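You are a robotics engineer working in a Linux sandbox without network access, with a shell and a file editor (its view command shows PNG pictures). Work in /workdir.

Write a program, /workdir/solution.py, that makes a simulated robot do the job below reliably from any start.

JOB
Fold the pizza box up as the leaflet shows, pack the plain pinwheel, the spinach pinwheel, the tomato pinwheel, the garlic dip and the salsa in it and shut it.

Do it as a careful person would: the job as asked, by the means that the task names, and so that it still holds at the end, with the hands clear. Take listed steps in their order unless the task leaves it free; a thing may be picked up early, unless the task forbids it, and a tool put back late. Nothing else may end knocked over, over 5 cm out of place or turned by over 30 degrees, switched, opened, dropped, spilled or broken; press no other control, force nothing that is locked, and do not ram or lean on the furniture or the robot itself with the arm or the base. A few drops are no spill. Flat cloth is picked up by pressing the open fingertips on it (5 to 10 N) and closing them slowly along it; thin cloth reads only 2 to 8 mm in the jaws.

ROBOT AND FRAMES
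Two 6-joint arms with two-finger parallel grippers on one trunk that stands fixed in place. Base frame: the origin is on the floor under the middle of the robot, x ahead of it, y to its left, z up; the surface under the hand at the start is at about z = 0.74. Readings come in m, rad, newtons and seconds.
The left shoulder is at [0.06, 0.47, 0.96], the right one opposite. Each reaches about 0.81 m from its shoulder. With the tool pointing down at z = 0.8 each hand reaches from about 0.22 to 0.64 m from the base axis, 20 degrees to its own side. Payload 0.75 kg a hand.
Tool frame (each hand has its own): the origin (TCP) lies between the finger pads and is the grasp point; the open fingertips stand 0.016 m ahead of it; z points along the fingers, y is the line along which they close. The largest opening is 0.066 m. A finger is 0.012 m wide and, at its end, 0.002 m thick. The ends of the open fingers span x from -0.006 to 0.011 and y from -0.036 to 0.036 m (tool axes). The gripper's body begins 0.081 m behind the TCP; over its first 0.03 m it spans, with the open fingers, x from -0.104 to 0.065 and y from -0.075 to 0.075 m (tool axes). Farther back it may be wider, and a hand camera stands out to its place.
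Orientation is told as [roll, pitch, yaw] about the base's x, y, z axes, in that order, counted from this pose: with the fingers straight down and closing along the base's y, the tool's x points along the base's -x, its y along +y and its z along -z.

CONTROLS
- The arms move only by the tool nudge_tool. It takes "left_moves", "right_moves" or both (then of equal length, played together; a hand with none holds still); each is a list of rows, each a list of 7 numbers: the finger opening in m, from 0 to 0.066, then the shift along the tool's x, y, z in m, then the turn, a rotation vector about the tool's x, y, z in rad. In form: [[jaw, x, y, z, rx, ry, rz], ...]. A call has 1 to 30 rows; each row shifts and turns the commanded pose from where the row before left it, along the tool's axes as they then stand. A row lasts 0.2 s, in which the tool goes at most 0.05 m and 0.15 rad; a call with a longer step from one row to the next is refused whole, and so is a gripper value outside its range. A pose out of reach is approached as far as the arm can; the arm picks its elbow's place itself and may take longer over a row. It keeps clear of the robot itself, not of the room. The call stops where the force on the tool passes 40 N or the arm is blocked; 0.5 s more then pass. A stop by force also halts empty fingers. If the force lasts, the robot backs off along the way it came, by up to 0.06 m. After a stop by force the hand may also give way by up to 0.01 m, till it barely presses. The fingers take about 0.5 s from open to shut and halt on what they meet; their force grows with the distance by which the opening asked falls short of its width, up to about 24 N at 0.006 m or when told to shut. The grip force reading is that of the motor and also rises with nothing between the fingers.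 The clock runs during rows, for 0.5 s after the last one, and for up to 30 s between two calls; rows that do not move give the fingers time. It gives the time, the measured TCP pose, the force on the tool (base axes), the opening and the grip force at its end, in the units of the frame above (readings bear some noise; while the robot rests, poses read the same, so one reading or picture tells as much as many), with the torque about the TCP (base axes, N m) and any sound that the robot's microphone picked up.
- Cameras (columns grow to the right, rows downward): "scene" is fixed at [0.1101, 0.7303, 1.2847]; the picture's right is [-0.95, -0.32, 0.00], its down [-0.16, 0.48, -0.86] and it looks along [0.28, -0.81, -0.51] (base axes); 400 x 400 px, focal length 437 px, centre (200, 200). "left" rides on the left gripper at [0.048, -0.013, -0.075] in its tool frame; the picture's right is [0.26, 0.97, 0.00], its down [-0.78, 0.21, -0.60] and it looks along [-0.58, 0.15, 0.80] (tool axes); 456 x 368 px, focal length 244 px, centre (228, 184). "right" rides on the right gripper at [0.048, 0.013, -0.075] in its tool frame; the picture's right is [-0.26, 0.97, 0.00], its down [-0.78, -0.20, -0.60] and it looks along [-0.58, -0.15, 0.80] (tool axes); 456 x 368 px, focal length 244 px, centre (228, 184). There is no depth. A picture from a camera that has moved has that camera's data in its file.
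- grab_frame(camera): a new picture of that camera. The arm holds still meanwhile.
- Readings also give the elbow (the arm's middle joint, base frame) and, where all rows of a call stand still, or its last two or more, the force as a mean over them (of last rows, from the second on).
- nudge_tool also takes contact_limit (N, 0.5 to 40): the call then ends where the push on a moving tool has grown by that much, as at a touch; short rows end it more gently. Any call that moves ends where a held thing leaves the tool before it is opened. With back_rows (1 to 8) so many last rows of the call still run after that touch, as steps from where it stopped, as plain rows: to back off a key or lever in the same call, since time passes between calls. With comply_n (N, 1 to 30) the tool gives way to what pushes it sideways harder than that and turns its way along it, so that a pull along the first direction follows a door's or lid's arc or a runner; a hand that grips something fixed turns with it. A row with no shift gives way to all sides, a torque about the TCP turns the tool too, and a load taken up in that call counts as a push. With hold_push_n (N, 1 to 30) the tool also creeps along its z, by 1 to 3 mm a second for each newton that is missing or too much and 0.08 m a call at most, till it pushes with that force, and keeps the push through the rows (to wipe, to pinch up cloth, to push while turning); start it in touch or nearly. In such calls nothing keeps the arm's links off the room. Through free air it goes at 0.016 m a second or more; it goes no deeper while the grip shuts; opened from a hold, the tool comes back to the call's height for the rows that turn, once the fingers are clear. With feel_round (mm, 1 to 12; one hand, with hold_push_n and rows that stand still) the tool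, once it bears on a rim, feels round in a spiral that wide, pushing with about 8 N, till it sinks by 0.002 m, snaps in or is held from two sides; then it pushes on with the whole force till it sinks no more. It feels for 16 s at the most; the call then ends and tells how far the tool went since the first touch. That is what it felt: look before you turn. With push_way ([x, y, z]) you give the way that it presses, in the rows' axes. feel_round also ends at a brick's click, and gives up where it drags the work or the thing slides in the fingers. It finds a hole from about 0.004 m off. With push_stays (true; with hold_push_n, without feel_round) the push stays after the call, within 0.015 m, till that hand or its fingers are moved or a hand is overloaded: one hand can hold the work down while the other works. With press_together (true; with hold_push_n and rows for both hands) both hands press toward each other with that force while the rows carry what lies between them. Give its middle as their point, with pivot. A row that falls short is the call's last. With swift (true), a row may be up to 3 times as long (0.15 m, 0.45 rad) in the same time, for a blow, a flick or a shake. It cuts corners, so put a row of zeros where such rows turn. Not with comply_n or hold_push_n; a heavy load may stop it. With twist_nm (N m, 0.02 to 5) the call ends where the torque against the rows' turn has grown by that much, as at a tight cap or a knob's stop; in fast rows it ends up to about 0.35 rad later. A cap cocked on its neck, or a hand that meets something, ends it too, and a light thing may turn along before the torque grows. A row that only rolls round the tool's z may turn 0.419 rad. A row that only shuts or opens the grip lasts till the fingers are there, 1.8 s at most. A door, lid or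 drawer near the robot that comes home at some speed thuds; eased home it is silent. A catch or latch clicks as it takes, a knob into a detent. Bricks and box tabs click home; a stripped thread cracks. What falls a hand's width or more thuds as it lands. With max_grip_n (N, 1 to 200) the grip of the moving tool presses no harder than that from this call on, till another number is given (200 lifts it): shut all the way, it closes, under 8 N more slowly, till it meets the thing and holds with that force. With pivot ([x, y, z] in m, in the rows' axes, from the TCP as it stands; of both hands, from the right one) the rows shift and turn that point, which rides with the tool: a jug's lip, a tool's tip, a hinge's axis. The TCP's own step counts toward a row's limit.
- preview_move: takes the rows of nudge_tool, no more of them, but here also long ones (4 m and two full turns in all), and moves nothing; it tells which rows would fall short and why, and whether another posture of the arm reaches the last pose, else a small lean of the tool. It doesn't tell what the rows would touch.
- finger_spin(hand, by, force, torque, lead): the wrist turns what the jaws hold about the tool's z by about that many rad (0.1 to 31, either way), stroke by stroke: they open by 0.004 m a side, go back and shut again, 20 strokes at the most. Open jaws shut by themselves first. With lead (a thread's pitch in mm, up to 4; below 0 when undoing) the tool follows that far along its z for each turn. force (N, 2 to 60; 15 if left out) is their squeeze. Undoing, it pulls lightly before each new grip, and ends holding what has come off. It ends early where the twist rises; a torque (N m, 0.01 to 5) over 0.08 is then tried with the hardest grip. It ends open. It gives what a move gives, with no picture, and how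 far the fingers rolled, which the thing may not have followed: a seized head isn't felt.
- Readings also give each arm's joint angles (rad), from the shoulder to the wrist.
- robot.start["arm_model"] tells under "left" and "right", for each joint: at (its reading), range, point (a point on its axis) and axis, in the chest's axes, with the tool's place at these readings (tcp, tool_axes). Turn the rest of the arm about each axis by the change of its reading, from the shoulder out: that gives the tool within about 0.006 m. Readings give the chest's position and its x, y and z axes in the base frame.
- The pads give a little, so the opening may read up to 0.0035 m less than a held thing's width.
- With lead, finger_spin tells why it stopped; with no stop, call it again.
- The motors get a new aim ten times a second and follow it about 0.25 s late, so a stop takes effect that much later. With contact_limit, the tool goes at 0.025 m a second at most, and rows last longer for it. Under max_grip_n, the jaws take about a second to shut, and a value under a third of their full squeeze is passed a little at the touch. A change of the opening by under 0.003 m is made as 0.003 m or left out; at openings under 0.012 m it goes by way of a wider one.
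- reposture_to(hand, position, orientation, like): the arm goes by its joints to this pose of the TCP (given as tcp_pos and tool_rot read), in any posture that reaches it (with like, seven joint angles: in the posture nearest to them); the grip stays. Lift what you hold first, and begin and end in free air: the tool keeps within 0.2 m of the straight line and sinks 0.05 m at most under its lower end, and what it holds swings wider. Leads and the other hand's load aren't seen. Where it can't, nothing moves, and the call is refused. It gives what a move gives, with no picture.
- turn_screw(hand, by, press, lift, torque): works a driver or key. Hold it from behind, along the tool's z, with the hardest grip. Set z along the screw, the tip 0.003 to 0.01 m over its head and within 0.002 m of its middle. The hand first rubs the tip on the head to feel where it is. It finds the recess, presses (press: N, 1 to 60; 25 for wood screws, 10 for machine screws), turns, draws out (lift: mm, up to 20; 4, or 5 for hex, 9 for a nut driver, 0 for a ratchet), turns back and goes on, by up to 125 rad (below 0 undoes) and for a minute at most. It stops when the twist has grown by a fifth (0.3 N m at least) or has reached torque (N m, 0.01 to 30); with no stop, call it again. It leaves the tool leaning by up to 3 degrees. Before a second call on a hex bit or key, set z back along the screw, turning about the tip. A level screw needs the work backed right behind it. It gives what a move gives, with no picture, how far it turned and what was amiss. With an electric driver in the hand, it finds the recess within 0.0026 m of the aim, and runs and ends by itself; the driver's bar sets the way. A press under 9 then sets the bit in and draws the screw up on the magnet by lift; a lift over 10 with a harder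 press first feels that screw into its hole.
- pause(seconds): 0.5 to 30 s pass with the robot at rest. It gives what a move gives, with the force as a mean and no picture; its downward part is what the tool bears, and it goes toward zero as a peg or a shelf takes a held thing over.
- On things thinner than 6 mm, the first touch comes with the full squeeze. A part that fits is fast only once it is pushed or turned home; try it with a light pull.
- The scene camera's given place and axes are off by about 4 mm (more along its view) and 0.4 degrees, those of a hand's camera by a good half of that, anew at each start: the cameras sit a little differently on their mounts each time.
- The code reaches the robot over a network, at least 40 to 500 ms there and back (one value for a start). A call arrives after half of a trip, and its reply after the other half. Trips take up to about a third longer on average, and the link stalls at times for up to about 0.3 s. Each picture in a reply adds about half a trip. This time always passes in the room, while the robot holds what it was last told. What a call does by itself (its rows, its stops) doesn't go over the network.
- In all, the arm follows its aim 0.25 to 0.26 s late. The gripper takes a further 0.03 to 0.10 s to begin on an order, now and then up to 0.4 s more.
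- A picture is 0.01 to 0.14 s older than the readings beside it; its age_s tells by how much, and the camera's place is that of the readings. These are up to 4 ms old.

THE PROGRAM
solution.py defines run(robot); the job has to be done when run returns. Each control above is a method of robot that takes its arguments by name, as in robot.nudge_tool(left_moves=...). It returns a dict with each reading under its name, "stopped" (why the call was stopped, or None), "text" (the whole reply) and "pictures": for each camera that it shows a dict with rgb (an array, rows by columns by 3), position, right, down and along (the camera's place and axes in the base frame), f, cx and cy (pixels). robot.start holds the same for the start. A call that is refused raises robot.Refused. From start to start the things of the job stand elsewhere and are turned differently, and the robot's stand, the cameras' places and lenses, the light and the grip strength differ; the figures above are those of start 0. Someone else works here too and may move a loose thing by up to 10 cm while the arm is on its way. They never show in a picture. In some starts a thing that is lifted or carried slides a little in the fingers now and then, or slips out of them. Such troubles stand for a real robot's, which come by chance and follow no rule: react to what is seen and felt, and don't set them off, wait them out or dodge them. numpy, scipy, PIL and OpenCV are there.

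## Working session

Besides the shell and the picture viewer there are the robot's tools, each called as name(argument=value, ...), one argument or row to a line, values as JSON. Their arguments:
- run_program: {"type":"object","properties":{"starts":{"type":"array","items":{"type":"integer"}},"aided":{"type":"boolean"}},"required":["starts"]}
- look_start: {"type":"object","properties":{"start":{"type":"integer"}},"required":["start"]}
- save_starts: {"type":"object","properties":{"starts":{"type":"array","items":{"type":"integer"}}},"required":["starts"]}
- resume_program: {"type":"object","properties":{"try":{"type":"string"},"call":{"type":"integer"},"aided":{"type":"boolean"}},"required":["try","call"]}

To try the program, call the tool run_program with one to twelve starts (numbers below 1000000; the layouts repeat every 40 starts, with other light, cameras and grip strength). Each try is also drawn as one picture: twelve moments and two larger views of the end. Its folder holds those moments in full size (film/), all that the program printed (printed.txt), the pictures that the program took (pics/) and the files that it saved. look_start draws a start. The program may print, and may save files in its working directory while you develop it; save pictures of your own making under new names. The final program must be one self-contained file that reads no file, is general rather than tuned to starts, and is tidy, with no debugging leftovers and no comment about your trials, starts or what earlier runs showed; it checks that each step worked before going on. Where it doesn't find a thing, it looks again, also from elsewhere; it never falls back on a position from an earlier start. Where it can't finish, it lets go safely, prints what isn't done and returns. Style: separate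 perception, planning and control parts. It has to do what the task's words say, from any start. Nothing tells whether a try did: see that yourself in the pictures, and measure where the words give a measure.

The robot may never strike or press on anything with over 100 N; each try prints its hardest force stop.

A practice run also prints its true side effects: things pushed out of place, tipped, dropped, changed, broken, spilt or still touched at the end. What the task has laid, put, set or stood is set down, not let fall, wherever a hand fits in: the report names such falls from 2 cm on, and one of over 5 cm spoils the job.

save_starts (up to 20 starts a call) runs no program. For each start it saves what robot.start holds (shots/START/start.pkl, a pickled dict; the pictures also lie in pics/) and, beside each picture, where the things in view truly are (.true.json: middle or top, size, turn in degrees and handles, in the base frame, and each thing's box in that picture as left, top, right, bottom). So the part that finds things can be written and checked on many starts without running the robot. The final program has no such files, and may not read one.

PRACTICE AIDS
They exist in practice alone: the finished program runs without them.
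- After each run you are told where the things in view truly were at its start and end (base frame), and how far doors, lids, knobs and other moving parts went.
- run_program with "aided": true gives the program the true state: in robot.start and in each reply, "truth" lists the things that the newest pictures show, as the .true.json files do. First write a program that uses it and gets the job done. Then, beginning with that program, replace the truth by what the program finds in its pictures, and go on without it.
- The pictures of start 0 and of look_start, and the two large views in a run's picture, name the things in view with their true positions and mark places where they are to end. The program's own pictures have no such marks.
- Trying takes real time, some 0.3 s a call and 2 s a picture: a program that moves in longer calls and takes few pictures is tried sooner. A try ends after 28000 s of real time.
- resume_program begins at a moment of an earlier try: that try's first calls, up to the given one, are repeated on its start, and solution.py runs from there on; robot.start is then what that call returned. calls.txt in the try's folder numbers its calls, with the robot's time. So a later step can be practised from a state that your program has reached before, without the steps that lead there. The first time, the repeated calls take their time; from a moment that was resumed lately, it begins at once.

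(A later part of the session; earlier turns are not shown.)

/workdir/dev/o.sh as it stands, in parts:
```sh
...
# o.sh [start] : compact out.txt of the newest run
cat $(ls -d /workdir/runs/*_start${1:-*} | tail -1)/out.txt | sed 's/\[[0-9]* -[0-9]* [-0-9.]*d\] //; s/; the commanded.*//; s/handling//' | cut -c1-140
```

run_program(
  starts=[48,53,43,50,44,58,46,59,11,12,14,17],
  aided=true,
)

```text
start 48: the program ran to its end; ended at 1608 s after 658 calls; force stops 0; side effects: none; picture: runs/068_start48/film.png
truly, at the start (base frame, m): pizza box middle [0.406, -0.125, 0.741], turned 177.0 degrees; plain pinwheel middle [0.317, 0.146, 0.754], turned 89.0 degrees; pizza box inside top [0.406, -0.127, 0.743], turned 177.0 degrees; spinach pinwheel middle [0.401, 0.145, 0.754], turned 159.0 degrees; tomato pinwheel middle [0.486, 0.144, 0.754], turned -131.0 degrees; garlic dip middle [0.357, 0.227, 0.754], turned -91.0 degrees; salsa middle [0.447, 0.227, 0.754], turned -91.0 degrees; pizza box right side middle [0.285, -0.118, 0.741], turned to 0.0 degrees (shut 90.0, open 0.0); pizza box right front ear middle [0.292, 0.009, 0.741], turned to -0.0 degrees (shut 90.0, open 0.0); pizza box front wall middle [0.413, 0.001, 0.741], turned to -0.0 degrees (shut 90.0, open 0.0); pizza box wall top middle [0.415, 0.029, 0.741], turned to -0.0 degrees (shut 90.0, open 0.0); black serving tray middle [0.402, 0.186, 0.746], turned -91.0 degrees; pizza box right back ear middle [0.278, -0.244, 0.741], turned to 0.0 degrees (shut 90.0, open 0.0); pizza box inner wall middle [0.416, 0.056, 0.741], turned to 0.0 degrees (shut 90.0, open 0.0); pizza box back wall middle [0.398, -0.251, 0.741], turned to -0.0 degrees (shut 90.0, open 0.0); pizza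 box left side middle [0.527, -0.132, 0.741], turned to 0.0 degrees (shut 90.0, open 0.0)
truly, at the end (base frame, m): pizza box middle [0.376, -0.103, 0.741], turned -179.0 degrees; plain pinwheel middle [0.416, -0.138, 0.753], turned 154.0 degrees; pizza box inside top [0.376, -0.105, 0.743], turned -179.0 degrees; spinach pinwheel middle [0.337, -0.141, 0.753], turned 136.0 degrees; tomato pinwheel middle [0.373, -0.096, 0.753], turned -155.0 degrees; garlic dip middle [0.412, -0.057, 0.753], turned -109.0 degrees; salsa middle [0.336, -0.056, 0.753], turned 142.0 degrees; small orange t-shirt middle [0.472, 0.418, 0.772], its own corners (two of the hem, then the upper outer ends) [[0.551, 0.423, 0.741], [0.479, 0.415, 0.741], [0.423, 0.517, 0.741], [0.527, 0.341, 0.741]], the middle of its top edge [0.388, 0.441, 0.745], 20% lying open; pizza box right back ear middle [0.308, -0.202, 0.766], turned to 89.5 degrees (shut 90.0, open 0.0)
truly, parts that move: pizza box right side turns from 90 (shut) to 0 (open) degrees: 0 at the start, -0.1 to 142.8 on the way, 89.6 at the end; pizza box right front ear turns from 90 (shut) to 0 (open) degrees: -0 at the start, -14.3 to 143.9 on the way, 89.6 at the end; pizza box front wall turns from 90 (shut) to 0 (open) degrees: -0 at the start, -0.1 to 92.4 on the way, 89.4 at the end; pizza box wall top turns from 90 (shut) to 0 (open) degrees: -0 at the start, -0 to 97.3 on the way, 90.5 at the end; pizza box right back ear turns from 90 (shut) to 0 (open) degrees: 0 at the start, -17 to 147.3 on the way, 89.5 at the end; pizza box inner wall turns from 90 (shut) to 0 (open) degrees: 0 at the start, 0 to 109.7 on the way, 88.7 at the end; pizza box back wall turns from 90 (shut) to 0 (open) degrees: -0 at the start, -2.9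 to 90.5 on the way, 87.5 at the end; pizza box left side turns from 90 (shut) to 0 (open) degrees: 0 at the start, 0 to 144.4 on the way, 89.6 at the end

start 53: the program ran to its end; ended at 1543 s after 584 calls; force stops 1, the hardest at 40 N; side effects: none; picture: runs/068_start53/film.png
truly, at the start (base frame, m): pizza box middle [0.446, -0.238, 0.741], turned -150.0 degrees; plain pinwheel middle [0.308, 0.061, 0.754], turned 82.0 degrees; pizza box inside top [0.447, -0.24, 0.743], turned -150.0 degrees; spinach pinwheel middle [0.392, 0.049, 0.754], turned 152.0 degrees; tomato pinwheel middle [0.476, 0.037, 0.754], turned -138.0 degrees; garlic dip middle [0.359, 0.137, 0.754], turned -98.0 degrees; salsa middle [0.448, 0.124, 0.754], turned -98.0 degrees; black serving tray middle [0.398, 0.09, 0.746], turned -98.0 degrees; pizza box inner wall middle [0.356, -0.081, 0.741], turned to 0.0 degrees (shut 90.0, open 0.0); pizza box right front ear middle [0.278, -0.188, 0.741], turned to -0.0 degrees (shut 90.0, open 0.0); pizza box front wall middle [0.384, -0.129, 0.741], turned to -0.0 degrees (shut 90.0, open 0.0); pizza box wall top middle [0.37, -0.104, 0.741], turned to -0.0 degrees (shut 90.0, open 0.0); pizza box left front ear middle [0.488, -0.067, 0.741], turned to -0.0 degrees (shut 90.0, open 0.0); pizza box right side middle [0.341, -0.298, 0.741], turned to 0.0 degrees (shut 90.0, open 0.0); small orange t-shirt middle [0.422, 0.368, 0.772], its own corners (two of the hem, then the upper outer ends) [[0.501, 0.373, 0.741], [0.429, 0.365, 0.741], [0.373, 0.467, 0.741], [0.477, 0.291, 0.741]], the middle of its top edge [0.338, 0.391, 0.745], 20% lying open; pizza box left side middle [0.551, -0.178, 0.741], turned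 to 0.0 degrees (shut 90.0, open 0.0)
truly, at the end (base frame, m): pizza box middle [0.375, -0.129, 0.741], turned -179.0 degrees; plain pinwheel middle [0.334, -0.171, 0.753], turned 124.0 degrees; pizza box inside top [0.375, -0.131, 0.743], turned -179.0 degrees; spinach pinwheel middle [0.369, -0.123, 0.753], turned 141.0 degrees; tomato pinwheel middle [0.409, -0.084, 0.753], turned -151.0 degrees; garlic dip middle [0.418, -0.16, 0.753], turned 176.0 degrees; salsa middle [0.333, -0.085, 0.753], turned 140.0 degrees; pizza box right back ear middle [0.308, -0.23, 0.766], turned to 89.6 degrees (shut 90.0, open 0.0); pizza box back wall middle [0.377, -0.231, 0.766], turned to 89.8 degrees (shut 90.0, open 0.0)
truly, parts that move: pizza box inner wall turns from 90 (shut) to 0 (open) degrees: 0 at the start, 0 to 102.5 on the way, 88.2 at the end; pizza box right front ear turns from 90 (shut) to 0 (open) degrees: -0 at the start, -15 to 147.7 on the way, 89.6 at the end; pizza box front wall turns from 90 (shut) to 0 (open) degrees: -0 at the start, -0 to 92.5 on the way, 89.4 at the end; pizza box wall top turns from 90 (shut) to 0 (open) degrees: -0 at the start, -0 to 97.3 on the way, 91 at the end; pizza box left front ear turns from 90 (shut) to 0 (open) degrees: -0 at the start, -18.7 to 146 on the way, 89.6 at the end; pizza box right side turns from 90 (shut) to 0 (open) degrees: 0 at the start, 0 to 143.1 on the way, 89.5 at the end; pizza box left side turns from 90 (shut) to 0 (open) degrees: 0 at the start, -0.1 to 144.3 on the way, 89.5 at the end; pizza box right back ear turns from 90 (shut) to 0 (open) degrees: 0 at the start, -17.6 to 142.3 on the way, 89.6 at the end

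start 43: the program ran to its end; ended at 2109 s after 898 calls; force stops 3, the hardest at 40 N; side effects: none; picture: runs/068_start43/film.png
truly, at the start (base frame, m): pizza box middle [0.381, -0.163, 0.741], turned -169.0 degrees; plain pinwheel middle [0.525, 0.194, 0.754], turned -84.0 degrees; pizza box inside top [0.382, -0.165, 0.743], turned -169.0 degrees; spinach pinwheel middle [0.44, 0.184, 0.754], turned -14.0 degrees; tomato pinwheel middle [0.356, 0.175, 0.754], turned 56.0 degrees; garlic dip middle [0.494, 0.108, 0.754], turned 96.0 degrees; salsa middle [0.404, 0.098, 0.754], turned 96.0 degrees; black serving tray middle [0.445, 0.144, 0.746], turned 96.0 degrees; small orange t-shirt middle [0.422, 0.418, 0.772], its own corners (two of the hem, then the upper outer ends) [[0.501, 0.423, 0.741], [0.429, 0.415, 0.741], [0.373, 0.517, 0.741], [0.477, 0.341, 0.741]], the middle of its top edge [0.338, 0.441, 0.745], 20% lying open; pizza box right front ear middle [0.238, -0.061, 0.741], turned to -0.0 degrees (shut 90.0, open 0.0); pizza box inner wall middle [0.346, 0.015, 0.741], turned to 0.0 degrees (shut 90.0, open 0.0); pizza box front wall middle [0.357, -0.039, 0.741], turned to -0.0 degrees (shut 90.0, open 0.0); pizza box wall top middle [0.352, -0.012, 0.741], turned to -0.0 degrees (shut 90.0, open 0.0); pizza box right side middle [0.263, -0.186, 0.741], turned to 0.0 degrees (shut 90.0, open 0.0); pizza box left front ear middle [0.475, -0.014, 0.741], turned to -0.0 degrees (shut 90.0, open 0.0); pizza box left side middle [0.5, -0.139, 0.741], turned to 0.0 degrees (shut 90.0, open 0.0)
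truly, at the end (base frame, m): pizza box middle [0.374, -0.096, 0.741], turned -179.0 degrees; plain pinwheel middle [0.414, -0.128, 0.753], turned -93.0 degrees; pizza box inside top [0.374, -0.097, 0.743], turned -179.0 degrees; spinach pinwheel middle [0.334, -0.134, 0.753], turned -147.0 degrees; tomato pinwheel middle [0.371, -0.09, 0.753], turned -38.0 degrees; garlic dip middle [0.41, -0.05, 0.753], turned 77.0 degrees; salsa middle [0.331, -0.05, 0.753], turned 78.0 degrees; small orange t-shirt middle [0.422, 0.418, 0.772], its own corners (two of the hem, then the upper outer ends) [[0.501, 0.423, 0.741], [0.429, 0.415, 0.741], [0.373, 0.517, 0.741], [0.477, 0.341, 0.741]], the middle of its top edge [0.338, 0.441, 0.745], 20% lying open
truly, parts that move: pizza box right front ear turns from 90 (shut) to 0 (open) degrees: -0 at the start, -1.2 to 146.6 on the way, 89.6 at the end; pizza box inner wall turns from 90 (shut) to 0 (open) degrees: 0 at the start, 0 to 109.2 on the way, 89.3 at the end; pizza box front wall turns from 90 (shut) to 0 (open) degrees: -0 at the start, -0 to 92.8 on the way, 89.4 at the end; pizza box wall top turns from 90 (shut) to 0 (open) degrees: -0 at the start, -0 to 94.6 on the way, 89.8 at the end; pizza box right side turns from 90 (shut) to 0 (open) degrees: 0 at the start, -0.1 to 141.5 on the way, 89.6 at the end; pizza box left front ear turns from 90 (shut) to 0 (open) degrees: -0 at the start, -17 to 143 on the way, 89.6 at the end; pizza box left side turns from 90 (shut) to 0 (open) degrees: 0 at the start, -0.1 to 143.8 on the way, 89.6 at the end; pizza box right back ear turns from 90 (shut) to 0 (open) degrees: 0 at the start, -13.6 to 149.3 on the way, 89.5 at the end

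start 50: the program ran to its end; ended at 1558 s after 658 calls; force stops 0; side effects: none; picture: runs/068_start50/film.png
truly, at the start (base frame, m): pizza box middle [0.335, -0.123, 0.741], turned -169.0 degrees; plain pinwheel middle [0.617, 0.255, 0.754], turned -80.0 degrees; pizza box inside top [0.335, -0.124, 0.743], turned -169.0 degrees; spinach pinwheel middle [0.533, 0.24, 0.754], turned -10.0 degrees; tomato pinwheel middle [0.449, 0.226, 0.754], turned 60.0 degrees; garlic dip middle [0.591, 0.167, 0.754], turned 100.0 degrees; salsa middle [0.503, 0.152, 0.754], turned 100.0 degrees; small orange t-shirt middle [0.422, 0.468, 0.772], its own corners (two of the hem, then the upper outer ends) [[0.501, 0.473, 0.741], [0.429, 0.465, 0.741], [0.373, 0.567, 0.741], [0.477, 0.391, 0.741]], the middle of its top edge [0.338, 0.491, 0.745], 20% lying open; pizza box front wall middle [0.31, 0.001, 0.741], turned to -0.0 degrees (shut 90.0, open 0.0); pizza box wall top middle [0.304, 0.028, 0.741], turned to -0.0 degrees (shut 90.0, open 0.0); pizza box inner wall middle [0.299, 0.055, 0.741], turned to 0.0 degrees (shut 90.0, open 0.0); pizza box right front ear middle [0.191, -0.022, 0.741], turned to -0.0 degrees (shut 90.0, open 0.0); black serving tray middle [0.54, 0.2, 0.746], turned 100.0 degrees; pizza box right side middle [0.216, -0.147, 0.741], turned to 0.0 degrees (shut 90.0, open 0.0); pizza box left front ear middle [0.428, 0.026, 0.741], turned to -0.0 degrees (shut 90.0, open 0.0); pizza box left side middle [0.454, -0.099, 0.741], turned to 0.0 degrees (shut 90.0, open 0.0)
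truly, at the end (base frame, m): pizza box middle [0.382, -0.105, 0.741], turned -179.0 degrees; plain pinwheel middle [0.421, -0.141, 0.753], turned -70.0 degrees; spinach pinwheel middle [0.341, -0.145, 0.753], turned -1.0 degrees; tomato pinwheel middle [0.377, -0.097, 0.753], turned 30.0 degrees; garlic dip middle [0.415, -0.058, 0.753], turned 72.0 degrees; salsa middle [0.34, -0.058, 0.753], turned 72.0 degrees; small orange t-shirt middle [0.422, 0.468, 0.772], its own corners (two of the hem, then the upper outer ends) [[0.501, 0.473, 0.741], [0.429, 0.465, 0.741], [0.373, 0.567, 0.741], [0.477, 0.391, 0.741]], the middle of its top edge [0.338, 0.491, 0.745], 20% lying open; pizza box right back ear middle [0.315, -0.205, 0.766], turned to 89.5 degrees (shut 90.0, open 0.0); pizza box back wall middle [0.384, -0.207, 0.766], turned to 89.0 degrees (shut 90.0, open 0.0)
truly, parts that move: pizza box front wall turns from 90 (shut) to 0 (open) degrees: -0 at the start, -0 to 92.6 on the way, 89.4 at the end; pizza box wall top turns from 90 (shut) to 0 (open) degrees: -0 at the start, -0 to 94.1 on the way, 89.5 at the end; pizza box inner wall turns from 90 (shut) to 0 (open) degrees: 0 at the start, 0 to 109.2 on the way, 89.7 at the end; pizza box right front ear turns from 90 (shut) to 0 (open) degrees: -0 at the start, -13.5 to 148.3 on the way, 89.6 at the end; pizza box right side turns from 90 (shut) to 0 (open) degrees: 0 at the start, -0.1 to 142.4 on the way, 89.6 at the end; pizza box left front ear turns from 90 (shut) to 0 (open) degrees: -0 at the start, -17.9 to 145.3 on the way, 89.6 at the end; pizza box left side turns from 90 (shut) to 0 (open) degrees: 0 at the start, -0.1 to 144.1 on the way, 89.6 at the end; pizza box back wall turns from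 90 (shut) to 0 (open) degrees: -0 at the start, -3 to 90.5 on the way, 89 at the end

start 44: the program ran to its end; ended at 1613 s after 611 calls; force stops 0; side effects: none; picture: runs/068_start44/film.png
truly, at the start (base frame, m): pizza box middle [0.362, -0.012, 0.741], turned -179.0 degrees; plain pinwheel middle [0.312, 0.239, 0.754], turned 93.0 degrees; pizza box inside top [0.362, -0.014, 0.743], turned -179.0 degrees; spinach pinwheel middle [0.397, 0.243, 0.754], turned 163.0 degrees; tomato pinwheel middle [0.482, 0.247, 0.754], turned -127.0 degrees; garlic dip middle [0.348, 0.323, 0.754], turned -87.0 degrees; salsa middle [0.438, 0.327, 0.754], turned -87.0 degrees; pizza box right side middle [0.241, -0.015, 0.741], turned to 0.0 degrees (shut 90.0, open 0.0); small orange t-shirt middle [0.422, 0.568, 0.772], its own corners (two of the hem, then the upper outer ends) [[0.501, 0.573, 0.741], [0.429, 0.565, 0.741], [0.373, 0.667, 0.741], [0.477, 0.491, 0.741]], the middle of its top edge [0.338, 0.591, 0.745], 20% lying open; pizza box right front ear middle [0.239, 0.113, 0.741], turned to -0.0 degrees (shut 90.0, open 0.0); pizza box front wall middle [0.36, 0.114, 0.741], turned to -0.0 degrees (shut 90.0, open 0.0); pizza box wall top middle [0.36, 0.142, 0.741], turned to -0.0 degrees (shut 90.0, open 0.0); black serving tray middle [0.395, 0.284, 0.746], turned -87.0 degrees; pizza box right back ear middle [0.244, -0.14, 0.741], turned to 0.0 degrees (shut 90.0, open 0.0); pizza box inner wall middle [0.359, 0.169, 0.741], turned to 0.0 degrees (shut 90.0, open 0.0); pizza box back wall middle [0.365, -0.139, 0.741], turned to -0.0 degrees (shut 90.0, open 0.0)
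truly, at the end (base frame, m): pizza box middle [0.381, -0.101, 0.741], turned -180.0 degrees; plain pinwheel middle [0.42, -0.136, 0.753], turned 153.0 degrees; pizza box inside top [0.381, -0.102, 0.743], turned -180.0 degrees; spinach pinwheel middle [0.34, -0.14, 0.753], turned 156.0 degrees; tomato pinwheel middle [0.375, -0.094, 0.753], turned -162.0 degrees; garlic dip middle [0.416, -0.054, 0.753], turned -116.0 degrees; salsa middle [0.339, -0.054, 0.753], turned 131.0 degrees; small orange t-shirt middle [0.422, 0.568, 0.772], its own corners (two of the hem, then the upper outer ends) [[0.501, 0.573, 0.741], [0.429, 0.565, 0.741], [0.373, 0.667, 0.741], [0.477, 0.491, 0.741]], the middle of its top edge [0.338, 0.591, 0.745], 20% lying open; black serving tray middle [0.395, 0.284, 0.746], turned -87.0 degrees; pizza box right back ear middle [0.312, -0.199, 0.766], turned to 89.5 degrees (shut 90.0, open 0.0)
truly, parts that move: pizza box right side turns from 90 (shut) to 0 (open) degrees: 0 at the start, -0.1 to 142.6 on the way, 89.6 at the end; pizza box right front ear turns from 90 (shut) to 0 (open) degrees: -0 at the start, -13.9 to 144.1 on the way, 89.6 at the end; pizza box front wall turns from 90 (shut) to 0 (open) degrees: -0 at the start, -0 to 93.6 on the way, 89.4 at the end; pizza box wall top turns from 90 (shut) to 0 (open) degrees: -0 at the start, -0.1 to 97.4 on the way, 90.3 at the end; pizza box right back ear turns from 90 (shut) to 0 (open) degrees: 0 at the start, -16.5 to 142.6 on the way, 89.5 at the end; pizza box inner wall turns from 90 (shut) to 0 (open) degrees: 0 at the start, 0 to 99 on the way, 88.8 at the end; pizza box back wall turns from 90 (shut) to 0 (open) degrees: -0 at the start, -7.8 to 90.5 on the way,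 88.8 at the end; pizza box left side turns from 90 (shut) to 0 (open) degrees: 0 at the start, -0.1 to 143.8 on the way, 89.6 at the end

start 58: the program ran to its end; ended at 1665 s after 622 calls; force stops 0; side effects: none; picture: runs/068_start58/film.png
truly, at the start (base frame, m): pizza box middle [0.433, -0.258, 0.741], turned 179.0 degrees; plain pinwheel middle [0.314, 0.059, 0.754], turned 82.0 degrees; pizza box inside top [0.433, -0.259, 0.743], turned 179.0 degrees; spinach pinwheel middle [0.399, 0.048, 0.754], turned 152.0 degrees; tomato pinwheel middle [0.483, 0.037, 0.754], turned -138.0 degrees; garlic dip middle [0.365, 0.135, 0.754], turned -98.0 degrees; salsa middle [0.454, 0.123, 0.754], turned -98.0 degrees; black serving tray middle [0.404, 0.089, 0.746], turned -98.0 degrees; pizza box right front ear middle [0.315, -0.128, 0.741], turned to -0.0 degrees (shut 90.0, open 0.0); pizza box front wall middle [0.436, -0.131, 0.741], turned to -0.0 degrees (shut 90.0, open 0.0); pizza box wall top middle [0.436, -0.104, 0.741], turned to -0.0 degrees (shut 90.0, open 0.0); pizza box inner wall middle [0.437, -0.076, 0.741], turned to 0.0 degrees (shut 90.0, open 0.0); pizza box right side middle [0.312, -0.255, 0.741], turned to 0.0 degrees (shut 90.0, open 0.0); small orange t-shirt middle [0.422, 0.368, 0.772], its own corners (two of the hem, then the upper outer ends) [[0.501, 0.373, 0.741], [0.429, 0.365, 0.741], [0.373, 0.467, 0.741], [0.477, 0.291, 0.741]], the middle of its top edge [0.338, 0.391, 0.745], 20% lying open; pizza box left front ear middle [0.557, -0.133, 0.741], turned to -0.0 degrees (shut 90.0, open 0.0); pizza box right back ear middle [0.31, -0.381, 0.741], turned to 0.0 degrees (shut 90.0, open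 0.0)
truly, at the end (base frame, m): pizza box middle [0.381, -0.12, 0.741], turned 180.0 degrees; plain pinwheel middle [0.42, -0.153, 0.753], turned 153.0 degrees; pizza box inside top [0.381, -0.121, 0.743], turned 180.0 degrees; spinach pinwheel middle [0.34, -0.158, 0.753], turned 137.0 degrees; tomato pinwheel middle [0.377, -0.116, 0.753], turned -155.0 degrees; garlic dip middle [0.417, -0.075, 0.753], turned -108.0 degrees; salsa middle [0.339, -0.071, 0.753], turned -121.0 degrees; pizza box right back ear middle [0.311, -0.218, 0.766], turned to 89.5 degrees (shut 90.0, open 0.0); pizza box back wall middle [0.38, -0.222, 0.766], turned to 88.1 degrees (shut 90.0, open 0.0)
truly, parts that move: pizza box right front ear turns from 90 (shut) to 0 (open) degrees: -0 at the start, -13.9 to 145.9 on the way, 89.6 at the end; pizza box front wall turns from 90 (shut) to 0 (open) degrees: -0 at the start, -0 to 92.4 on the way, 89.4 at the end; pizza box wall top turns from 90 (shut) to 0 (open) degrees: -0 at the start, -0 to 97.1 on the way, 87.8 at the end; pizza box inner wall turns from 90 (shut) to 0 (open) degrees: 0 at the start, 0 to 110 on the way, 91.3 at the end; pizza box right side turns from 90 (shut) to 0 (open) degrees: 0 at the start, -0.1 to 142.6 on the way, 89.6 at the end; pizza box left front ear turns from 90 (shut) to 0 (open) degrees: -0 at the start, -16.8 to 146 on the way, 89.6 at the end; pizza box right back ear turns from 90 (shut) to 0 (open) degrees: 0 at the start, -16.4 to 138.4 on the way, 89.5 at the end; pizza box right lid wing turns from 90 (shut) to 0 (open) degrees: 0 at the start, 0 to 145.2 on the way, 87.9 at the end

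start 46: the program ran to its end; ended at 1503 s after 598 calls; force stops 0; side effects: none; picture: runs/068_start46/film.png
truly, at the start (base frame, m): pizza box middle [0.291, -0.165, 0.741], turned 160.0 degrees; plain pinwheel middle [0.31, 0.107, 0.754], turned 96.0 degrees; pizza box inside top [0.291, -0.166, 0.743], turned 160.0 degrees; spinach pinwheel middle [0.394, 0.115, 0.754], turned 166.0 degrees; tomato pinwheel middle [0.479, 0.124, 0.754], turned -124.0 degrees; garlic dip middle [0.341, 0.192, 0.754], turned -84.0 degrees; salsa middle [0.431, 0.201, 0.754], turned -84.0 degrees; small orange t-shirt middle [0.372, 0.368, 0.772], its own corners (two of the hem, then the upper outer ends) [[0.451, 0.373, 0.741], [0.379, 0.365, 0.741], [0.323, 0.467, 0.741], [0.427, 0.291, 0.741]], the middle of its top edge [0.288, 0.391, 0.745], 20% lying open; black serving tray middle [0.39, 0.156, 0.746], turned -84.0 degrees; pizza box front wall middle [0.334, -0.046, 0.741], turned to -0.0 degrees (shut 90.0, open 0.0); pizza box wall top middle [0.343, -0.019, 0.741], turned to -0.0 degrees (shut 90.0, open 0.0); pizza box right front ear middle [0.22, -0.004, 0.741], turned to -0.0 degrees (shut 90.0, open 0.0); pizza box inner wall middle [0.352, 0.006, 0.741], turned to -0.0 degrees (shut 90.0, open 0.0); pizza box right side middle [0.177, -0.124, 0.741], turned to 0.0 degrees (shut 90.0, open 0.0); pizza box left front ear middle [0.448, -0.085, 0.741], turned to -0.0 degrees (shut 90.0, open 0.0); pizza box left side middle [0.405, -0.205, 0.741], turned to 0.0 degrees (shut 90.0, open 0.0)
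truly, at the end (base frame, m): pizza box middle [0.388, -0.105, 0.741], turned -175.0 degrees; plain pinwheel middle [0.428, -0.137, 0.753], turned 165.0 degrees; pizza box inside top [0.388, -0.106, 0.743], turned -175.0 degrees; spinach pinwheel middle [0.351, -0.147, 0.753], turned 168.0 degrees; tomato pinwheel middle [0.383, -0.097, 0.753], turned -148.0 degrees; garlic dip middle [0.344, -0.063, 0.753], turned -80.0 degrees; salsa middle [0.421, -0.057, 0.753], turned 152.0 degrees; small orange t-shirt middle [0.372, 0.368, 0.772], its own corners (two of the hem, then the upper outer ends) [[0.451, 0.373, 0.741], [0.379, 0.365, 0.741], [0.323, 0.467, 0.741], [0.427, 0.291, 0.741]], the middle of its top edge [0.288, 0.391, 0.745], 20% lying open; pizza box right back ear middle [0.327, -0.208, 0.766], turned to 89.5 degrees (shut 90.0, open 0.0)
truly, parts that move: pizza box front wall turns from 90 (shut) to 0 (open) degrees: -0 at the start, -0.3 to 92.4 on the way, 89.4 at the end; pizza box wall top turns from 90 (shut) to 0 (open) degrees: -0 at the start, -0 to 96.7 on the way, 89.2 at the end; pizza box right front ear turns from 90 (shut) to 0 (open) degrees: -0 at the start, -13.3 to 146.9 on the way, 89.6 at the end; pizza box inner wall turns from 90 (shut) to 0 (open) degrees: -0 at the start, -0.1 to 99.6 on the way, 90 at the end; pizza box right side turns from 90 (shut) to 0 (open) degrees: 0 at the start, -0.1 to 142.3 on the way, 89.6 at the end; pizza box left front ear turns from 90 (shut) to 0 (open) degrees: -0 at the start, -15.5 to 143 on the way, 89.6 at the end; pizza box left side turns from 90 (shut) to 0 (open) degrees: 0 at the start, 0 to 143.3 on the way, 89.6 at the end; pizza box back wall turns from 90 (shut) to 0 (open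) degrees: -0 at the start, -3.5 to 90.5 on the way, 88.8 at the end

start 59: the program ran to its end; ended at 1534 s after 624 calls; force stops 1, the hardest at 40 N; side effects: none; picture: runs/068_start59/film.png
truly, at the start (base frame, m): pizza box middle [0.352, -0.148, 0.741], turned 169.0 degrees; plain pinwheel middle [0.298, 0.127, 0.754], turned 83.0 degrees; pizza box inside top [0.352, -0.15, 0.743], turned 169.0 degrees; spinach pinwheel middle [0.383, 0.116, 0.754], turned 153.0 degrees; tomato pinwheel middle [0.467, 0.105, 0.754], turned -137.0 degrees; garlic dip middle [0.349, 0.203, 0.754], turned -97.0 degrees; salsa middle [0.438, 0.192, 0.754], turned -97.0 degrees; pizza box right front ear middle [0.259, 0.001, 0.741], turned to -0.0 degrees (shut 90.0, open 0.0); pizza box right side middle [0.233, -0.124, 0.741], turned to 0.0 degrees (shut 90.0, open 0.0); pizza box front wall middle [0.377, -0.024, 0.741], turned to -0.0 degrees (shut 90.0, open 0.0); pizza box wall top middle [0.382, 0.003, 0.741], turned to -0.0 degrees (shut 90.0, open 0.0); pizza box inner wall middle [0.388, 0.03, 0.741], turned to 0.0 degrees (shut 90.0, open 0.0); black serving tray middle [0.388, 0.157, 0.746], turned -97.0 degrees; pizza box right back ear middle [0.208, -0.247, 0.741], turned to 0.0 degrees (shut 90.0, open 0.0); pizza box back wall middle [0.327, -0.272, 0.741], turned to -0.0 degrees (shut 90.0, open 0.0); pizza box left front ear middle [0.496, -0.047, 0.741], turned to -0.0 degrees (shut 90.0, open 0.0)
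truly, at the end (base frame, m): pizza box middle [0.379, -0.102, 0.741], turned -176.0 degrees; plain pinwheel middle [0.416, -0.135, 0.753], turned 154.0 degrees; pizza box inside top [0.379, -0.104, 0.743], turned -176.0 degrees; spinach pinwheel middle [0.34, -0.144, 0.753], turned 133.0 degrees; tomato pinwheel middle [0.373, -0.095, 0.753], turned -159.0 degrees; garlic dip middle [0.413, -0.056, 0.753], turned -113.0 degrees; salsa middle [0.332, -0.057, 0.753], turned -125.0 degrees; pizza box right back ear middle [0.316, -0.205, 0.766], turned to 89.4 degrees (shut 90.0, open 0.0)
truly, parts that move: pizza box right front ear turns from 90 (shut) to 0 (open) degrees: -0 at the start, -18.2 to 146.5 on the way, 89.6 at the end; pizza box right side turns from 90 (shut) to 0 (open) degrees: 0 at the start, -0.1 to 144.1 on the way, 89.6 at the end; pizza box front wall turns from 90 (shut) to 0 (open) degrees: -0 at the start, -0 to 92.3 on the way, 89.4 at the end; pizza box wall top turns from 90 (shut) to 0 (open) degrees: -0 at the start, -0.2 to 96.5 on the way, 93.8 at the end; pizza box inner wall turns from 90 (shut) to 0 (open) degrees: 0 at the start, 0 to 102.3 on the way, 85.3 at the end; pizza box right back ear turns from 90 (shut) to 0 (open) degrees: 0 at the start, -20.3 to 144.4 on the way, 89.4 at the end; pizza box back wall turns from 90 (shut) to 0 (open) degrees: -0 at the start, -4.7 to 90.5 on the way, 87.5 at the end; pizza box left front ear turns from 90 (shut) to 0 (open) degrees: -0 at the start, -19.4 to 144.5 on the way, 89.6 at the end

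start 11: the program ran to its end; ended at 1722 s after 629 calls; force stops 0; side effects: none; picture: runs/068_start11/film.png
truly, at the start (base frame, m): pizza box middle [0.368, -0.121, 0.741], turned -179.0 degrees; plain pinwheel middle [0.279, 0.132, 0.754], turned 92.0 degrees; pizza box inside top [0.368, -0.123, 0.743], turned -179.0 degrees; spinach pinwheel middle [0.364, 0.135, 0.754], turned 162.0 degrees; tomato pinwheel middle [0.449, 0.138, 0.754], turned -128.0 degrees; garlic dip middle [0.316, 0.216, 0.754], turned -88.0 degrees; salsa middle [0.406, 0.219, 0.754], turned -88.0 degrees; black serving tray middle [0.362, 0.176, 0.746], turned -88.0 degrees; pizza box inner wall middle [0.363, 0.06, 0.741], turned to 0.0 degrees (shut 90.0, open 0.0); pizza box wall top middle [0.364, 0.033, 0.741], turned to -0.0 degrees (shut 90.0, open 0.0); pizza box front wall middle [0.365, 0.005, 0.741], turned to -0.0 degrees (shut 90.0, open 0.0); pizza box right side middle [0.247, -0.124, 0.741], turned to 0.0 degrees (shut 90.0, open 0.0); pizza box left front ear middle [0.486, 0.009, 0.741], turned to -0.0 degrees (shut 90.0, open 0.0); pizza box back wall middle [0.371, -0.248, 0.741], turned to -0.0 degrees (shut 90.0, open 0.0); pizza box right front ear middle [0.244, 0.003, 0.741], turned to -0.0 degrees (shut 90.0, open 0.0); pizza box right back ear middle [0.25, -0.25, 0.741], turned to 0.0 degrees (shut 90.0, open 0.0)
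truly, at the end (base frame, m): pizza box middle [0.374, -0.111, 0.741], turned -179.0 degrees; plain pinwheel middle [0.412, -0.146, 0.753], turned 138.0 degrees; pizza box inside top [0.374, -0.113, 0.743], turned -179.0 degrees; spinach pinwheel middle [0.334, -0.15, 0.753], turned 142.0 degrees; tomato pinwheel middle [0.369, -0.107, 0.753], turned -151.0 degrees; garlic dip middle [0.414, -0.067, 0.753], turned 158.0 degrees; salsa middle [0.332, -0.067, 0.753], turned 144.0 degrees; pizza box right back ear middle [0.306, -0.21, 0.766], turned to 89.5 degrees (shut 90.0, open 0.0)
truly, parts that move: pizza box inner wall turns from 90 (shut) to 0 (open) degrees: 0 at the start, 0 to 109.9 on the way, 88.1 at the end; pizza box wall top turns from 90 (shut) to 0 (open) degrees: -0 at the start, -0 to 97.3 on the way, 91.1 at the end; pizza box front wall turns from 90 (shut) to 0 (open) degrees: -0 at the start, -0 to 92.6 on the way, 89.4 at the end; pizza box right side turns from 90 (shut) to 0 (open) degrees: 0 at the start, -0.1 to 143 on the way, 89.5 at the end; pizza box left front ear turns from 90 (shut) to 0 (open) degrees: -0 at the start, -20.5 to 145.7 on the way, 89.6 at the end; pizza box back wall turns from 90 (shut) to 0 (open) degrees: -0 at the start, -2.9 to 90.5 on the way, 89.3 at the end; pizza box right front ear turns from 90 (shut) to 0 (open) degrees: -0 at the start, -14.6 to 148.6 on the way, 89.6 at the end; pizza box right back ear turns from 90 (shut) to 0 (open) degrees: 0 at the start, -17.3 to 147.7 on the way, 89.5 at the end

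start 12: the program ran to its end; ended at 1458 s after 607 calls; force stops 1, the hardest at 40 N; side effects: none; picture: runs/068_start12/film.png
truly, at the start (base frame, m): pizza box middle [0.426, -0.175, 0.741], turned 173.0 degrees; plain pinwheel middle [0.366, 0.091, 0.754], turned 91.0 degrees; pizza box inside top [0.426, -0.177, 0.743], turned 173.0 degrees; spinach pinwheel middle [0.451, 0.092, 0.754], turned 161.0 degrees; tomato pinwheel middle [0.536, 0.093, 0.754], turned -129.0 degrees; garlic dip middle [0.405, 0.173, 0.754], turned -89.0 degrees; salsa middle [0.495, 0.175, 0.754], turned -89.0 degrees; pizza box right side middle [0.306, -0.159, 0.741], turned to 0.0 degrees (shut 90.0, open 0.0); pizza box back wall middle [0.41, -0.3, 0.741], turned to -0.0 degrees (shut 90.0, open 0.0); pizza box front wall middle [0.442, -0.05, 0.741], turned to -0.0 degrees (shut 90.0, open 0.0); pizza box right back ear middle [0.29, -0.284, 0.741], turned to 0.0 degrees (shut 90.0, open 0.0); pizza box right front ear middle [0.323, -0.033, 0.741], turned to -0.0 degrees (shut 90.0, open 0.0); pizza box wall top middle [0.446, -0.022, 0.741], turned to -0.0 degrees (shut 90.0, open 0.0); pizza box left side middle [0.546, -0.191, 0.741], turned to 0.0 degrees (shut 90.0, open 0.0); pizza box inner wall middle [0.45, 0.005, 0.741], turned to 0.0 degrees (shut 90.0, open 0.0); pizza box left back ear middle [0.53, -0.315, 0.741], turned to 0.0 degrees (shut 90.0, open 0.0)
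truly, at the end (base frame, m): pizza box middle [0.378, -0.101, 0.741], turned 180.0 degrees; plain pinwheel middle [0.416, -0.135, 0.753], turned 131.0 degrees; pizza box inside top [0.378, -0.103, 0.743], turned 180.0 degrees; spinach pinwheel middle [0.335, -0.138, 0.753], turned 138.0 degrees; tomato pinwheel middle [0.373, -0.096, 0.753], turned -154.0 degrees; garlic dip middle [0.415, -0.055, 0.753], turned -107.0 degrees; salsa middle [0.337, -0.053, 0.753], turned -119.0 degrees; small orange t-shirt middle [0.472, 0.418, 0.772], its own corners (two of the hem, then the upper outer ends) [[0.551, 0.423, 0.741], [0.479, 0.415, 0.741], [0.423, 0.517, 0.741], [0.527, 0.341, 0.741]], the middle of its top edge [0.388, 0.441, 0.745], 20% lying open; pizza box right back ear middle [0.309, -0.2, 0.766], turned to 89.7 degrees (shut 90.0, open 0.0)
truly, parts that move: pizza box right side turns from 90 (shut) to 0 (open) degrees: 0 at the start, -0.1 to 143.8 on the way, 89.5 at the end; pizza box back wall turns from 90 (shut) to 0 (open) degrees: -0 at the start, -2.9 to 90.5 on the way, 88.7 at the end; pizza box front wall turns from 90 (shut) to 0 (open) degrees: -0 at the start, -0 to 92.3 on the way, 89.4 at the end; pizza box right back ear turns from 90 (shut) to 0 (open) degrees: 0 at the start, -19.1 to 139.2 on the way, 89.7 at the end; pizza box right front ear turns from 90 (shut) to 0 (open) degrees: -0 at the start, -17.3 to 145.1 on the way, 89.6 at the end; pizza box wall top turns from 90 (shut) to 0 (open) degrees: -0 at the start, -0.1 to 97.2 on the way, 91.2 at the end; pizza box left side turns from 90 (shut) to 0 (open) degrees: 0 at the start, -0.1 to 144.8 on the way, 89.5 at the end; pizza box inner wall turns from 90 (shut) to 0 (open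) degrees: 0 at the start, 0 to 99.7 on the way, 88 at the end

start 14: the program ran to its end; ended at 1736 s after 619 calls; force stops 0; side effects: none; picture: runs/068_start14/film.png
truly, at the start (base frame, m): pizza box middle [0.361, -0.16, 0.741], turned -178.0 degrees; plain pinwheel middle [0.515, 0.246, 0.754], turned -70.0 degrees; pizza box inside top [0.361, -0.161, 0.743], turned -178.0 degrees; spinach pinwheel middle [0.435, 0.218, 0.754], turned 0.0 degrees; tomato pinwheel middle [0.355, 0.189, 0.754], turned 70.0 degrees; garlic dip middle [0.505, 0.156, 0.754], turned 110.0 degrees; salsa middle [0.421, 0.125, 0.754], turned 110.0 degrees; pizza box front wall middle [0.356, -0.033, 0.741], turned to -0.0 degrees (shut 90.0, open 0.0); pizza box wall top middle [0.355, -0.006, 0.741], turned to -0.0 degrees (shut 90.0, open 0.0); pizza box inner wall middle [0.354, 0.022, 0.741], turned to 0.0 degrees (shut 90.0, open 0.0); pizza box right front ear middle [0.235, -0.037, 0.741], turned to -0.0 degrees (shut 90.0, open 0.0); black serving tray middle [0.449, 0.179, 0.746], turned 110.0 degrees; pizza box left front ear middle [0.477, -0.028, 0.741], turned to -0.0 degrees (shut 90.0, open 0.0); pizza box right side middle [0.24, -0.164, 0.741], turned to 0.0 degrees (shut 90.0, open 0.0); pizza box left side middle [0.482, -0.155, 0.741], turned to 0.0 degrees (shut 90.0, open 0.0); small orange t-shirt middle [0.372, 0.418, 0.772], its own corners (two of the hem, then the upper outer ends) [[0.451, 0.423, 0.741], [0.379, 0.415, 0.741], [0.323, 0.517, 0.741], [0.427, 0.341, 0.741]], the middle of its top edge [0.288, 0.441, 0.745], 20% lying open
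truly, at the end (base frame, m): pizza box middle [0.334, -0.06, 0.741], turned -175.0 degrees; plain pinwheel middle [0.374, -0.088, 0.753], turned -112.0 degrees; pizza box inside top [0.334, -0.062, 0.743], turned -175.0 degrees; spinach pinwheel middle [0.297, -0.097, 0.753], turned -15.0 degrees; tomato pinwheel middle [0.329, -0.054, 0.753], turned 29.0 degrees; garlic dip middle [0.367, -0.012, 0.753], turned 83.0 degrees; salsa middle [0.29, -0.017, 0.753], turned 80.0 degrees; small orange t-shirt middle [0.372, 0.418, 0.772], its own corners (two of the hem, then the upper outer ends) [[0.451, 0.423, 0.741], [0.379, 0.415, 0.741], [0.323, 0.517, 0.741], [0.427, 0.341, 0.741]], the middle of its top edge [0.288, 0.441, 0.745], 20% lying open
truly, parts that move: pizza box front wall turns from 90 (shut) to 0 (open) degrees: -0 at the start, -0 to 93.1 on the way, 89.4 at the end; pizza box wall top turns from 90 (shut) to 0 (open) degrees: -0 at the start, -0 to 96.6 on the way, 89.8 at the end; pizza box inner wall turns from 90 (shut) to 0 (open) degrees: 0 at the start, 0 to 109 on the way, 89.4 at the end; pizza box right front ear turns from 90 (shut) to 0 (open) degrees: -0 at the start, -16.6 to 146.9 on the way, 89.6 at the end; pizza box left front ear turns from 90 (shut) to 0 (open) degrees: -0 at the start, -18.7 to 143.3 on the way, 89.6 at the end; pizza box right side turns from 90 (shut) to 0 (open) degrees: 0 at the start, -0.1 to 143.5 on the way, 89.5 at the end; pizza box left side turns from 90 (shut) to 0 (open) degrees: 0 at the start, -0.1 to 144.4 on the way, 89.5 at the end; pizza box back wall turns from 90 (shut) to 0 (open) degrees: -0 at the start, -4.7 to 90.5 on the way, 88.8 at the end

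start 17: the simulator could not run this start; take another
```

```bash
cd /workdir; cp -r src tmp/src_v9; for d in runs/068_*; do echo "--- $d"; grep -E "trying again|TROUBLE|passed its limit|^END|blocked|LIMIT" $d/out.txt | sed 's/(the readings.*//' | cut -c1-150; done; ls runs/068_start17 2>/dev/null
```

```text
--- runs/068_start11
fold the back wall up: the right hand finds no free way; trying again
END [374 -111 1.0d] BW=89 L=93 FL=90 FBE=90 FWi=88 NBE=90 NWi=88
--- runs/068_start12
   STOP 84 stopped in row 7 (right hand): the force on the tool passed its limit at 40 N 
fold the far side up: the right hand was stopped; trying again
fold the far wing up: the box is not where it was; trying again
END [378 -101 -0.0d] BW=90 L=93 FL=87 FBE=90 FWi=88 NBE=90 NWi=88
--- runs/068_start14
END [334 -60 5.0d] BW=89 L=93 FL=89 FBE=90 FWi=88 NBE=90 NWi=88
--- runs/068_start17
--- runs/068_start43
   STOP 150 stopped in row 7 (right hand): the force on the tool passed its limit at 40 N 
fold the far side up: the right hand was stopped; trying again
   STOP 213 stopped in row 1 (right hand): the force on the tool passed its limit at 40 N 
fold the near side up: the right hand was stopped; trying again
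roll the front wall over: the inner wall does not go home; trying again
roll the front wall over: the box is not where it was; trying again
   STOP 421 stopped in row 1 (left hand): the force on the tool passed its limit at 40 N 
roll the front wall over: the left hand was stopped; trying again
roll the front wall over: the box is not where it was; trying again
END [374 -96 1.0d] BW=88 L=93 FL=86 FBE=90 FWi=88 NBE=90 NWi=88
--- runs/068_start44
END [381 -101 0.0d] BW=89 L=93 FL=87 FBE=90 FWi=88 NBE=90 NWi=88
--- runs/068_start46
END [388 -105 5.0d] BW=89 L=93 FL=87 FBE=90 FWi=88 NBE=90 NWi=88
--- runs/068_start48
fold the far side up: the fingers missed the card; trying again
fold the far side up: the fingers missed the card; trying again
fold the far side up: the fingers missed the card; trying again
fold the far side up: the fingers missed the card; trying again
END [376 -103 1.0d] BW=88 L=94 FL=86 FBE=90 FWi=88 NBE=90 NWi=88
--- runs/068_start50
END [382 -105 1.1d] BW=89 L=93 FL=87 FBE=86 FWi=88 NBE=90 NWi=88
--- runs/068_start53
   STOP 94 stopped in row 7 (right hand): the force on the tool passed its limit at 40 N 
fold the near side up: the right hand was stopped; trying again
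END [375 -129 1.1d] BW=90 L=92 FL=88 FBE=86 FWi=88 NBE=90 NWi=88
--- runs/068_start58
END [381 -120 -0.5d] BW=88 L=94 FL=89 FBE=90 FWi=88 NBE=90 NWi=88
--- runs/068_start59
   STOP 178 stopped in row 7 (right hand): the force on the tool passed its limit at 40 N 
fold the near side up: the right hand was stopped; trying again
END [379 -102 4.0d] BW=88 L=94 FL=86 FBE=89 FWi=88 NBE=89 NWi=88
cp_a.pkl
cp_b.pkl
cp_c.pkl
cp_d.pkl
cp_s.pkl
out.txt
pics
printed.txt
solution.py
```

```bash
cd /workdir && tail -12 runs/068_start17/out.txt | cut -c1-200; cat runs/068_start17/printed.txt | tail -5; ls runs/068_start17/pics | tail -4; echo; awk '/DONE b/{f=1} f; /DONE c/{exit}' runs/068_start43/out.txt | sed -E 's/ (FBE|NBE)=-?[0-9]+//g; s/\(the readings.*//; s/; the commanded.*//' | grep -v "held thing" | cut -c1-190
```

```text
382 == handling[(far wing, 22, -54, 1, -65, None), bend] hold_down[left, (0, 10, 1.3), 32, 100, 66.0] spare 14 t=968 [377 -92 0.9d] BW=26 FBE=85 NBE=84
402 == handling[(far wing, 26, 0, 1, 0, 84), bend] hold_down[left, (0, 10, 1.3), 32, 100, 66.0] spare 14 t=1053 [378 -92 1.2d] BW=26 FBE=85 FWi=62 NBE=84
417 == handling[(near wing, 22, 54, 1, 90, None), bend] hold_down[left, (0, 10, 1.3), 32, 100, 66.0] spare 14 t=1131 [379 -93 1.2d] BW=25 FBE=85 FWi=84 NBE=84
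434 == handling[(front wall, 27, 0, 1, 0, None), slide]  spare 14 t=1203 [379 -92 1.3d] BW=28 FL=-9 FBE=85 FWi=84 NBE=85 NWi=61
445 == handling[(front wall, 27, 0, 1, 0, None), slide]  spare 14 t=1269 [350 -118 -4.6d] BW=27 L=-10 FL=-9 FBE=85 FWi=84 NBE=85 NWi=61
454 == handling[(near wing, 26, 0, 1, 0, 84), bend] hold_down[left, (0, 10, 1.3), 32, 100, 66.0] spare 14 t=1322 [350 -117 -5.0d] BW=26 L=-10 FL=-9 FBE=85 FWi=84 NBE=85 NWi=61
472 == handling[(front wall, 27, 0, -1, 0, None), tip]  spare 14 t=1378 [351 -118 -5.4d] BW=22 L=-8 FL=-9 FBE=85 FWi=84 NBE=85 NWi=85
485 == handling[(far wing, 26, 0, 1, 0, 84), bend] hold_down[left, (0, 10, 1.3), 32, 100, 66.0] spare 14 t=1427 [350 -119 -4.8d] BW=28 L=-7 FL=-7 FBE=85 FWi=84 NBE=84 NWi=85
501 == handling[(near wing, 26, 0, 1, 0, 84), bend] hold_down[left, (0, 10, 1.3), 32, 100, 66.0] spare 14 t=1482 [351 -120 -4.7d] BW=27 L=-7 FL=-7 FBE=85 FWi=84 NBE=84 NWi=85
518 == handling[(front wall, 27, 0, 1, 0, None), slide]  spare 14 t=1535 [352 -120 -4.5d] BW=27 L=-7 FL=-7 FBE=85 FWi=84 NBE=84 NWi=84
530 == handling[(front wall, 27, 0, 1, 0, None), slide]  spare 14 t=1601 [380 -178 0.3d] BW=27 L=-7 FL=-7 FBE=85 FWi=84 NBE=84 NWi=84
540 == handling[(flap, 20, 0, 1, 0, None), bend] hold_down[left, (0, 10, 1.3), 32, 100, 66.0] spare -0 t=1657 [376 -98 0.1d] BW=27 L=-7 FL=-7 FBE=85 FWi=84 NBE=84 NWi=84
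592_right.json
592_right.png
599_right.json
599_right.png

279 DONE b t=665 [363 -235 2.7d] FS=82 FFE=78 NS=81 NFE=82 
280 == handling[(far side, 27, 0, 1, 0, 84), slide]  spare 14 t=666 [363 -235 2.7d] FS=82 FFE=78 NS=81 NFE=82
288 == handling[(far side, 30, -65, 1, -35, None), tip] hold_down[left, (0, 135, 1.3), 30, 100, 14] spare 14 t=686 [345 -175 -0.5d] FS=84 FFE=78 NS=81 NFE=82
311 == roll_over[15, -1, 27] hold_down[(30, -35, 1.3), 34, -90, 66.0] spare 5 t=748 [346 -177 -0.9d] FW=27 FS=82 FFE=81 NS=81 NFE=82
348    grip w14.8 g15 89.2 72.5 99.8 tab v88.3 z1.5 (-18 89 7.7) (-18 104 7.3) lean1  
348    latched w14.8 g15 89.2 72.5 99.8 tab v88.3 z1.5 (-18 89 7.7) (-18 104 7.3) lean1  
roll the front wall over: the inner wall does not go home; trying again
361 == handling[(far side, 27, 0, 1, 0, np.float64(85.30540897276782)), slide]  spare 14 t=838 [346 -179 -0.1d] FW=72 WT=60 IW=56 FS=88 FFE=88 NS=88 NFE=88
380 == roll_over[40, 1, 15] hold_down[(30, -35, 1.3), 34, -90, 66.0] spare 14 t=884 [373 -152 -0.5d] FW=52 WT=55 IW=52 FS=85 FFE=85 NS=84 NFE=87
387   #91 l diff m279 s2.9 z1 err 4 11 0.2d FW=52+13~2 WT=55-9~5 IW=52+5~5 FS=85-8~1 FFE=85+4~8 NFE=87+3~8
roll the front wall over: the box is not where it was; trying again
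398 == roll_over[40, 1, 15] hold_down[(30, -35, 1.3), 34, -90, 66.0] spare 14 t=919 [376 -150 -0.4d] FW=52 WT=55 IW=52 FS=85 FFE=85 NS=84 NFE=87
407   #98 l diff m282 s3.0 z2 err 4 9 0.0d FW=52+11~2 WT=55-11~5 IW=52+7~5 FS=85-7~1 FFE=85+5~7 NFE=87+3~8
   STOP 421 stopped in row 1 (left hand): the force on the tool passed its limit at 40 N 
roll the front wall over: the left hand was stopped; trying again
436 == roll_over[40, 1, 15] hold_down[(30, -35, 1.3), 34, -90, 66.0] spare 14 t=991 [376 -150 -0.4d] FW=52 WT=52 IW=50 FS=84 FFE=85 NS=84 NFE=87
450   #107 l diff m331 s2.0 z0 err 6 4 0.1d FW=52+5~4 IW=50-3~7 NS=84-4~2 NFE=87+4~11
roll the front wall over: the box is not where it was; trying again
462 == roll_over[40, 1, 15] hold_down[(30, -35, 1.3), 34, -90, 66.0] spare 14 t=1055 [378 -148 -0.4d] FW=52 WT=52 IW=50 FS=84 FFE=85 NS=84 NFE=87
471   #114 l diff m308 s2.2 z0 err 5 3 0.2d WT=52+7~3 IW=50-7~3 FS=84-3~1 NS=84-3~1
503    grip w8.5 g22 89.9 71.7 108.4 tab v95.1 z1.0 (-40 103 4.5) (-40 95 4.6) lean0  
505    grip w8.5 g23 89.9 70.9 109.2 tab v95.2 z1.1 (-38 103 12.8) (-38 95 12.8) lean0  
506    grip8 w8.8 g10 89.9 70.9 109.2 tab v95.2 z1.1 (-38 103 12.8) (-38 95 12.8) lean0  
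513    grip w8.5 g22 89.7 76.3 104.1 tab v95.2 z0.5 (-39 104 16.0) (-39 95 16.0) lean0  
514    grip11 w8.7 g12 89.7 76.3 104.0 tab v95.2 z0.5 (-39 104 16.0) (-38 95 16.0) lean0  
521    grip w8.5 g22 89.7 78.0 102.3 tab v95.1 z0.3 (-34 103 13.8) (-34 95 13.8) lean0  
522    grip6 w8.8 g8 89.7 78.0 102.3 tab v95.1 z0.3 (-35 103 13.8) (-35 95 13.8) lean0  
527    latched w9.2 g6 89.6 79.1 101.3 tab v95.2 z0.2 (-36 104 12.3) (-36 95 12.7) lean2  
541 == tab_seat[0, 1, 0]  spare 14 t=1171 [376 -146 -0.3d] FW=90 WT=79 IW=100 FS=89 FFE=90 NS=89 NFE=90
550    grip w8.5 g22 89.7 79.7 100.7 tab v95.2 z0.1 (5 104 6.9) (5 95 6.9) lean0  
   !! 552 heard click, click
552    grip w8.5 g22 89.6 80.2 100.2 tab v95.2 z0.0 (5 104 19.4) (5 96 19.5) lean0  
553    grip8 w8.8 g10 89.6 80.2 100.2 tab v95.2 z0.0 (4 105 20.0) (5 96 20.0) lean0  
554    latched w8.8 g10 89.6 80.2 100.2 tab v95.2 z0.0 (4 104 18.8) (5 95 19.0) lean1  z2
566 DONE c t=1226 [375 -145 0.0d] FW=90 WT=80 IW=99 FS=89 FFE=90 NS=89 NFE=90 
```

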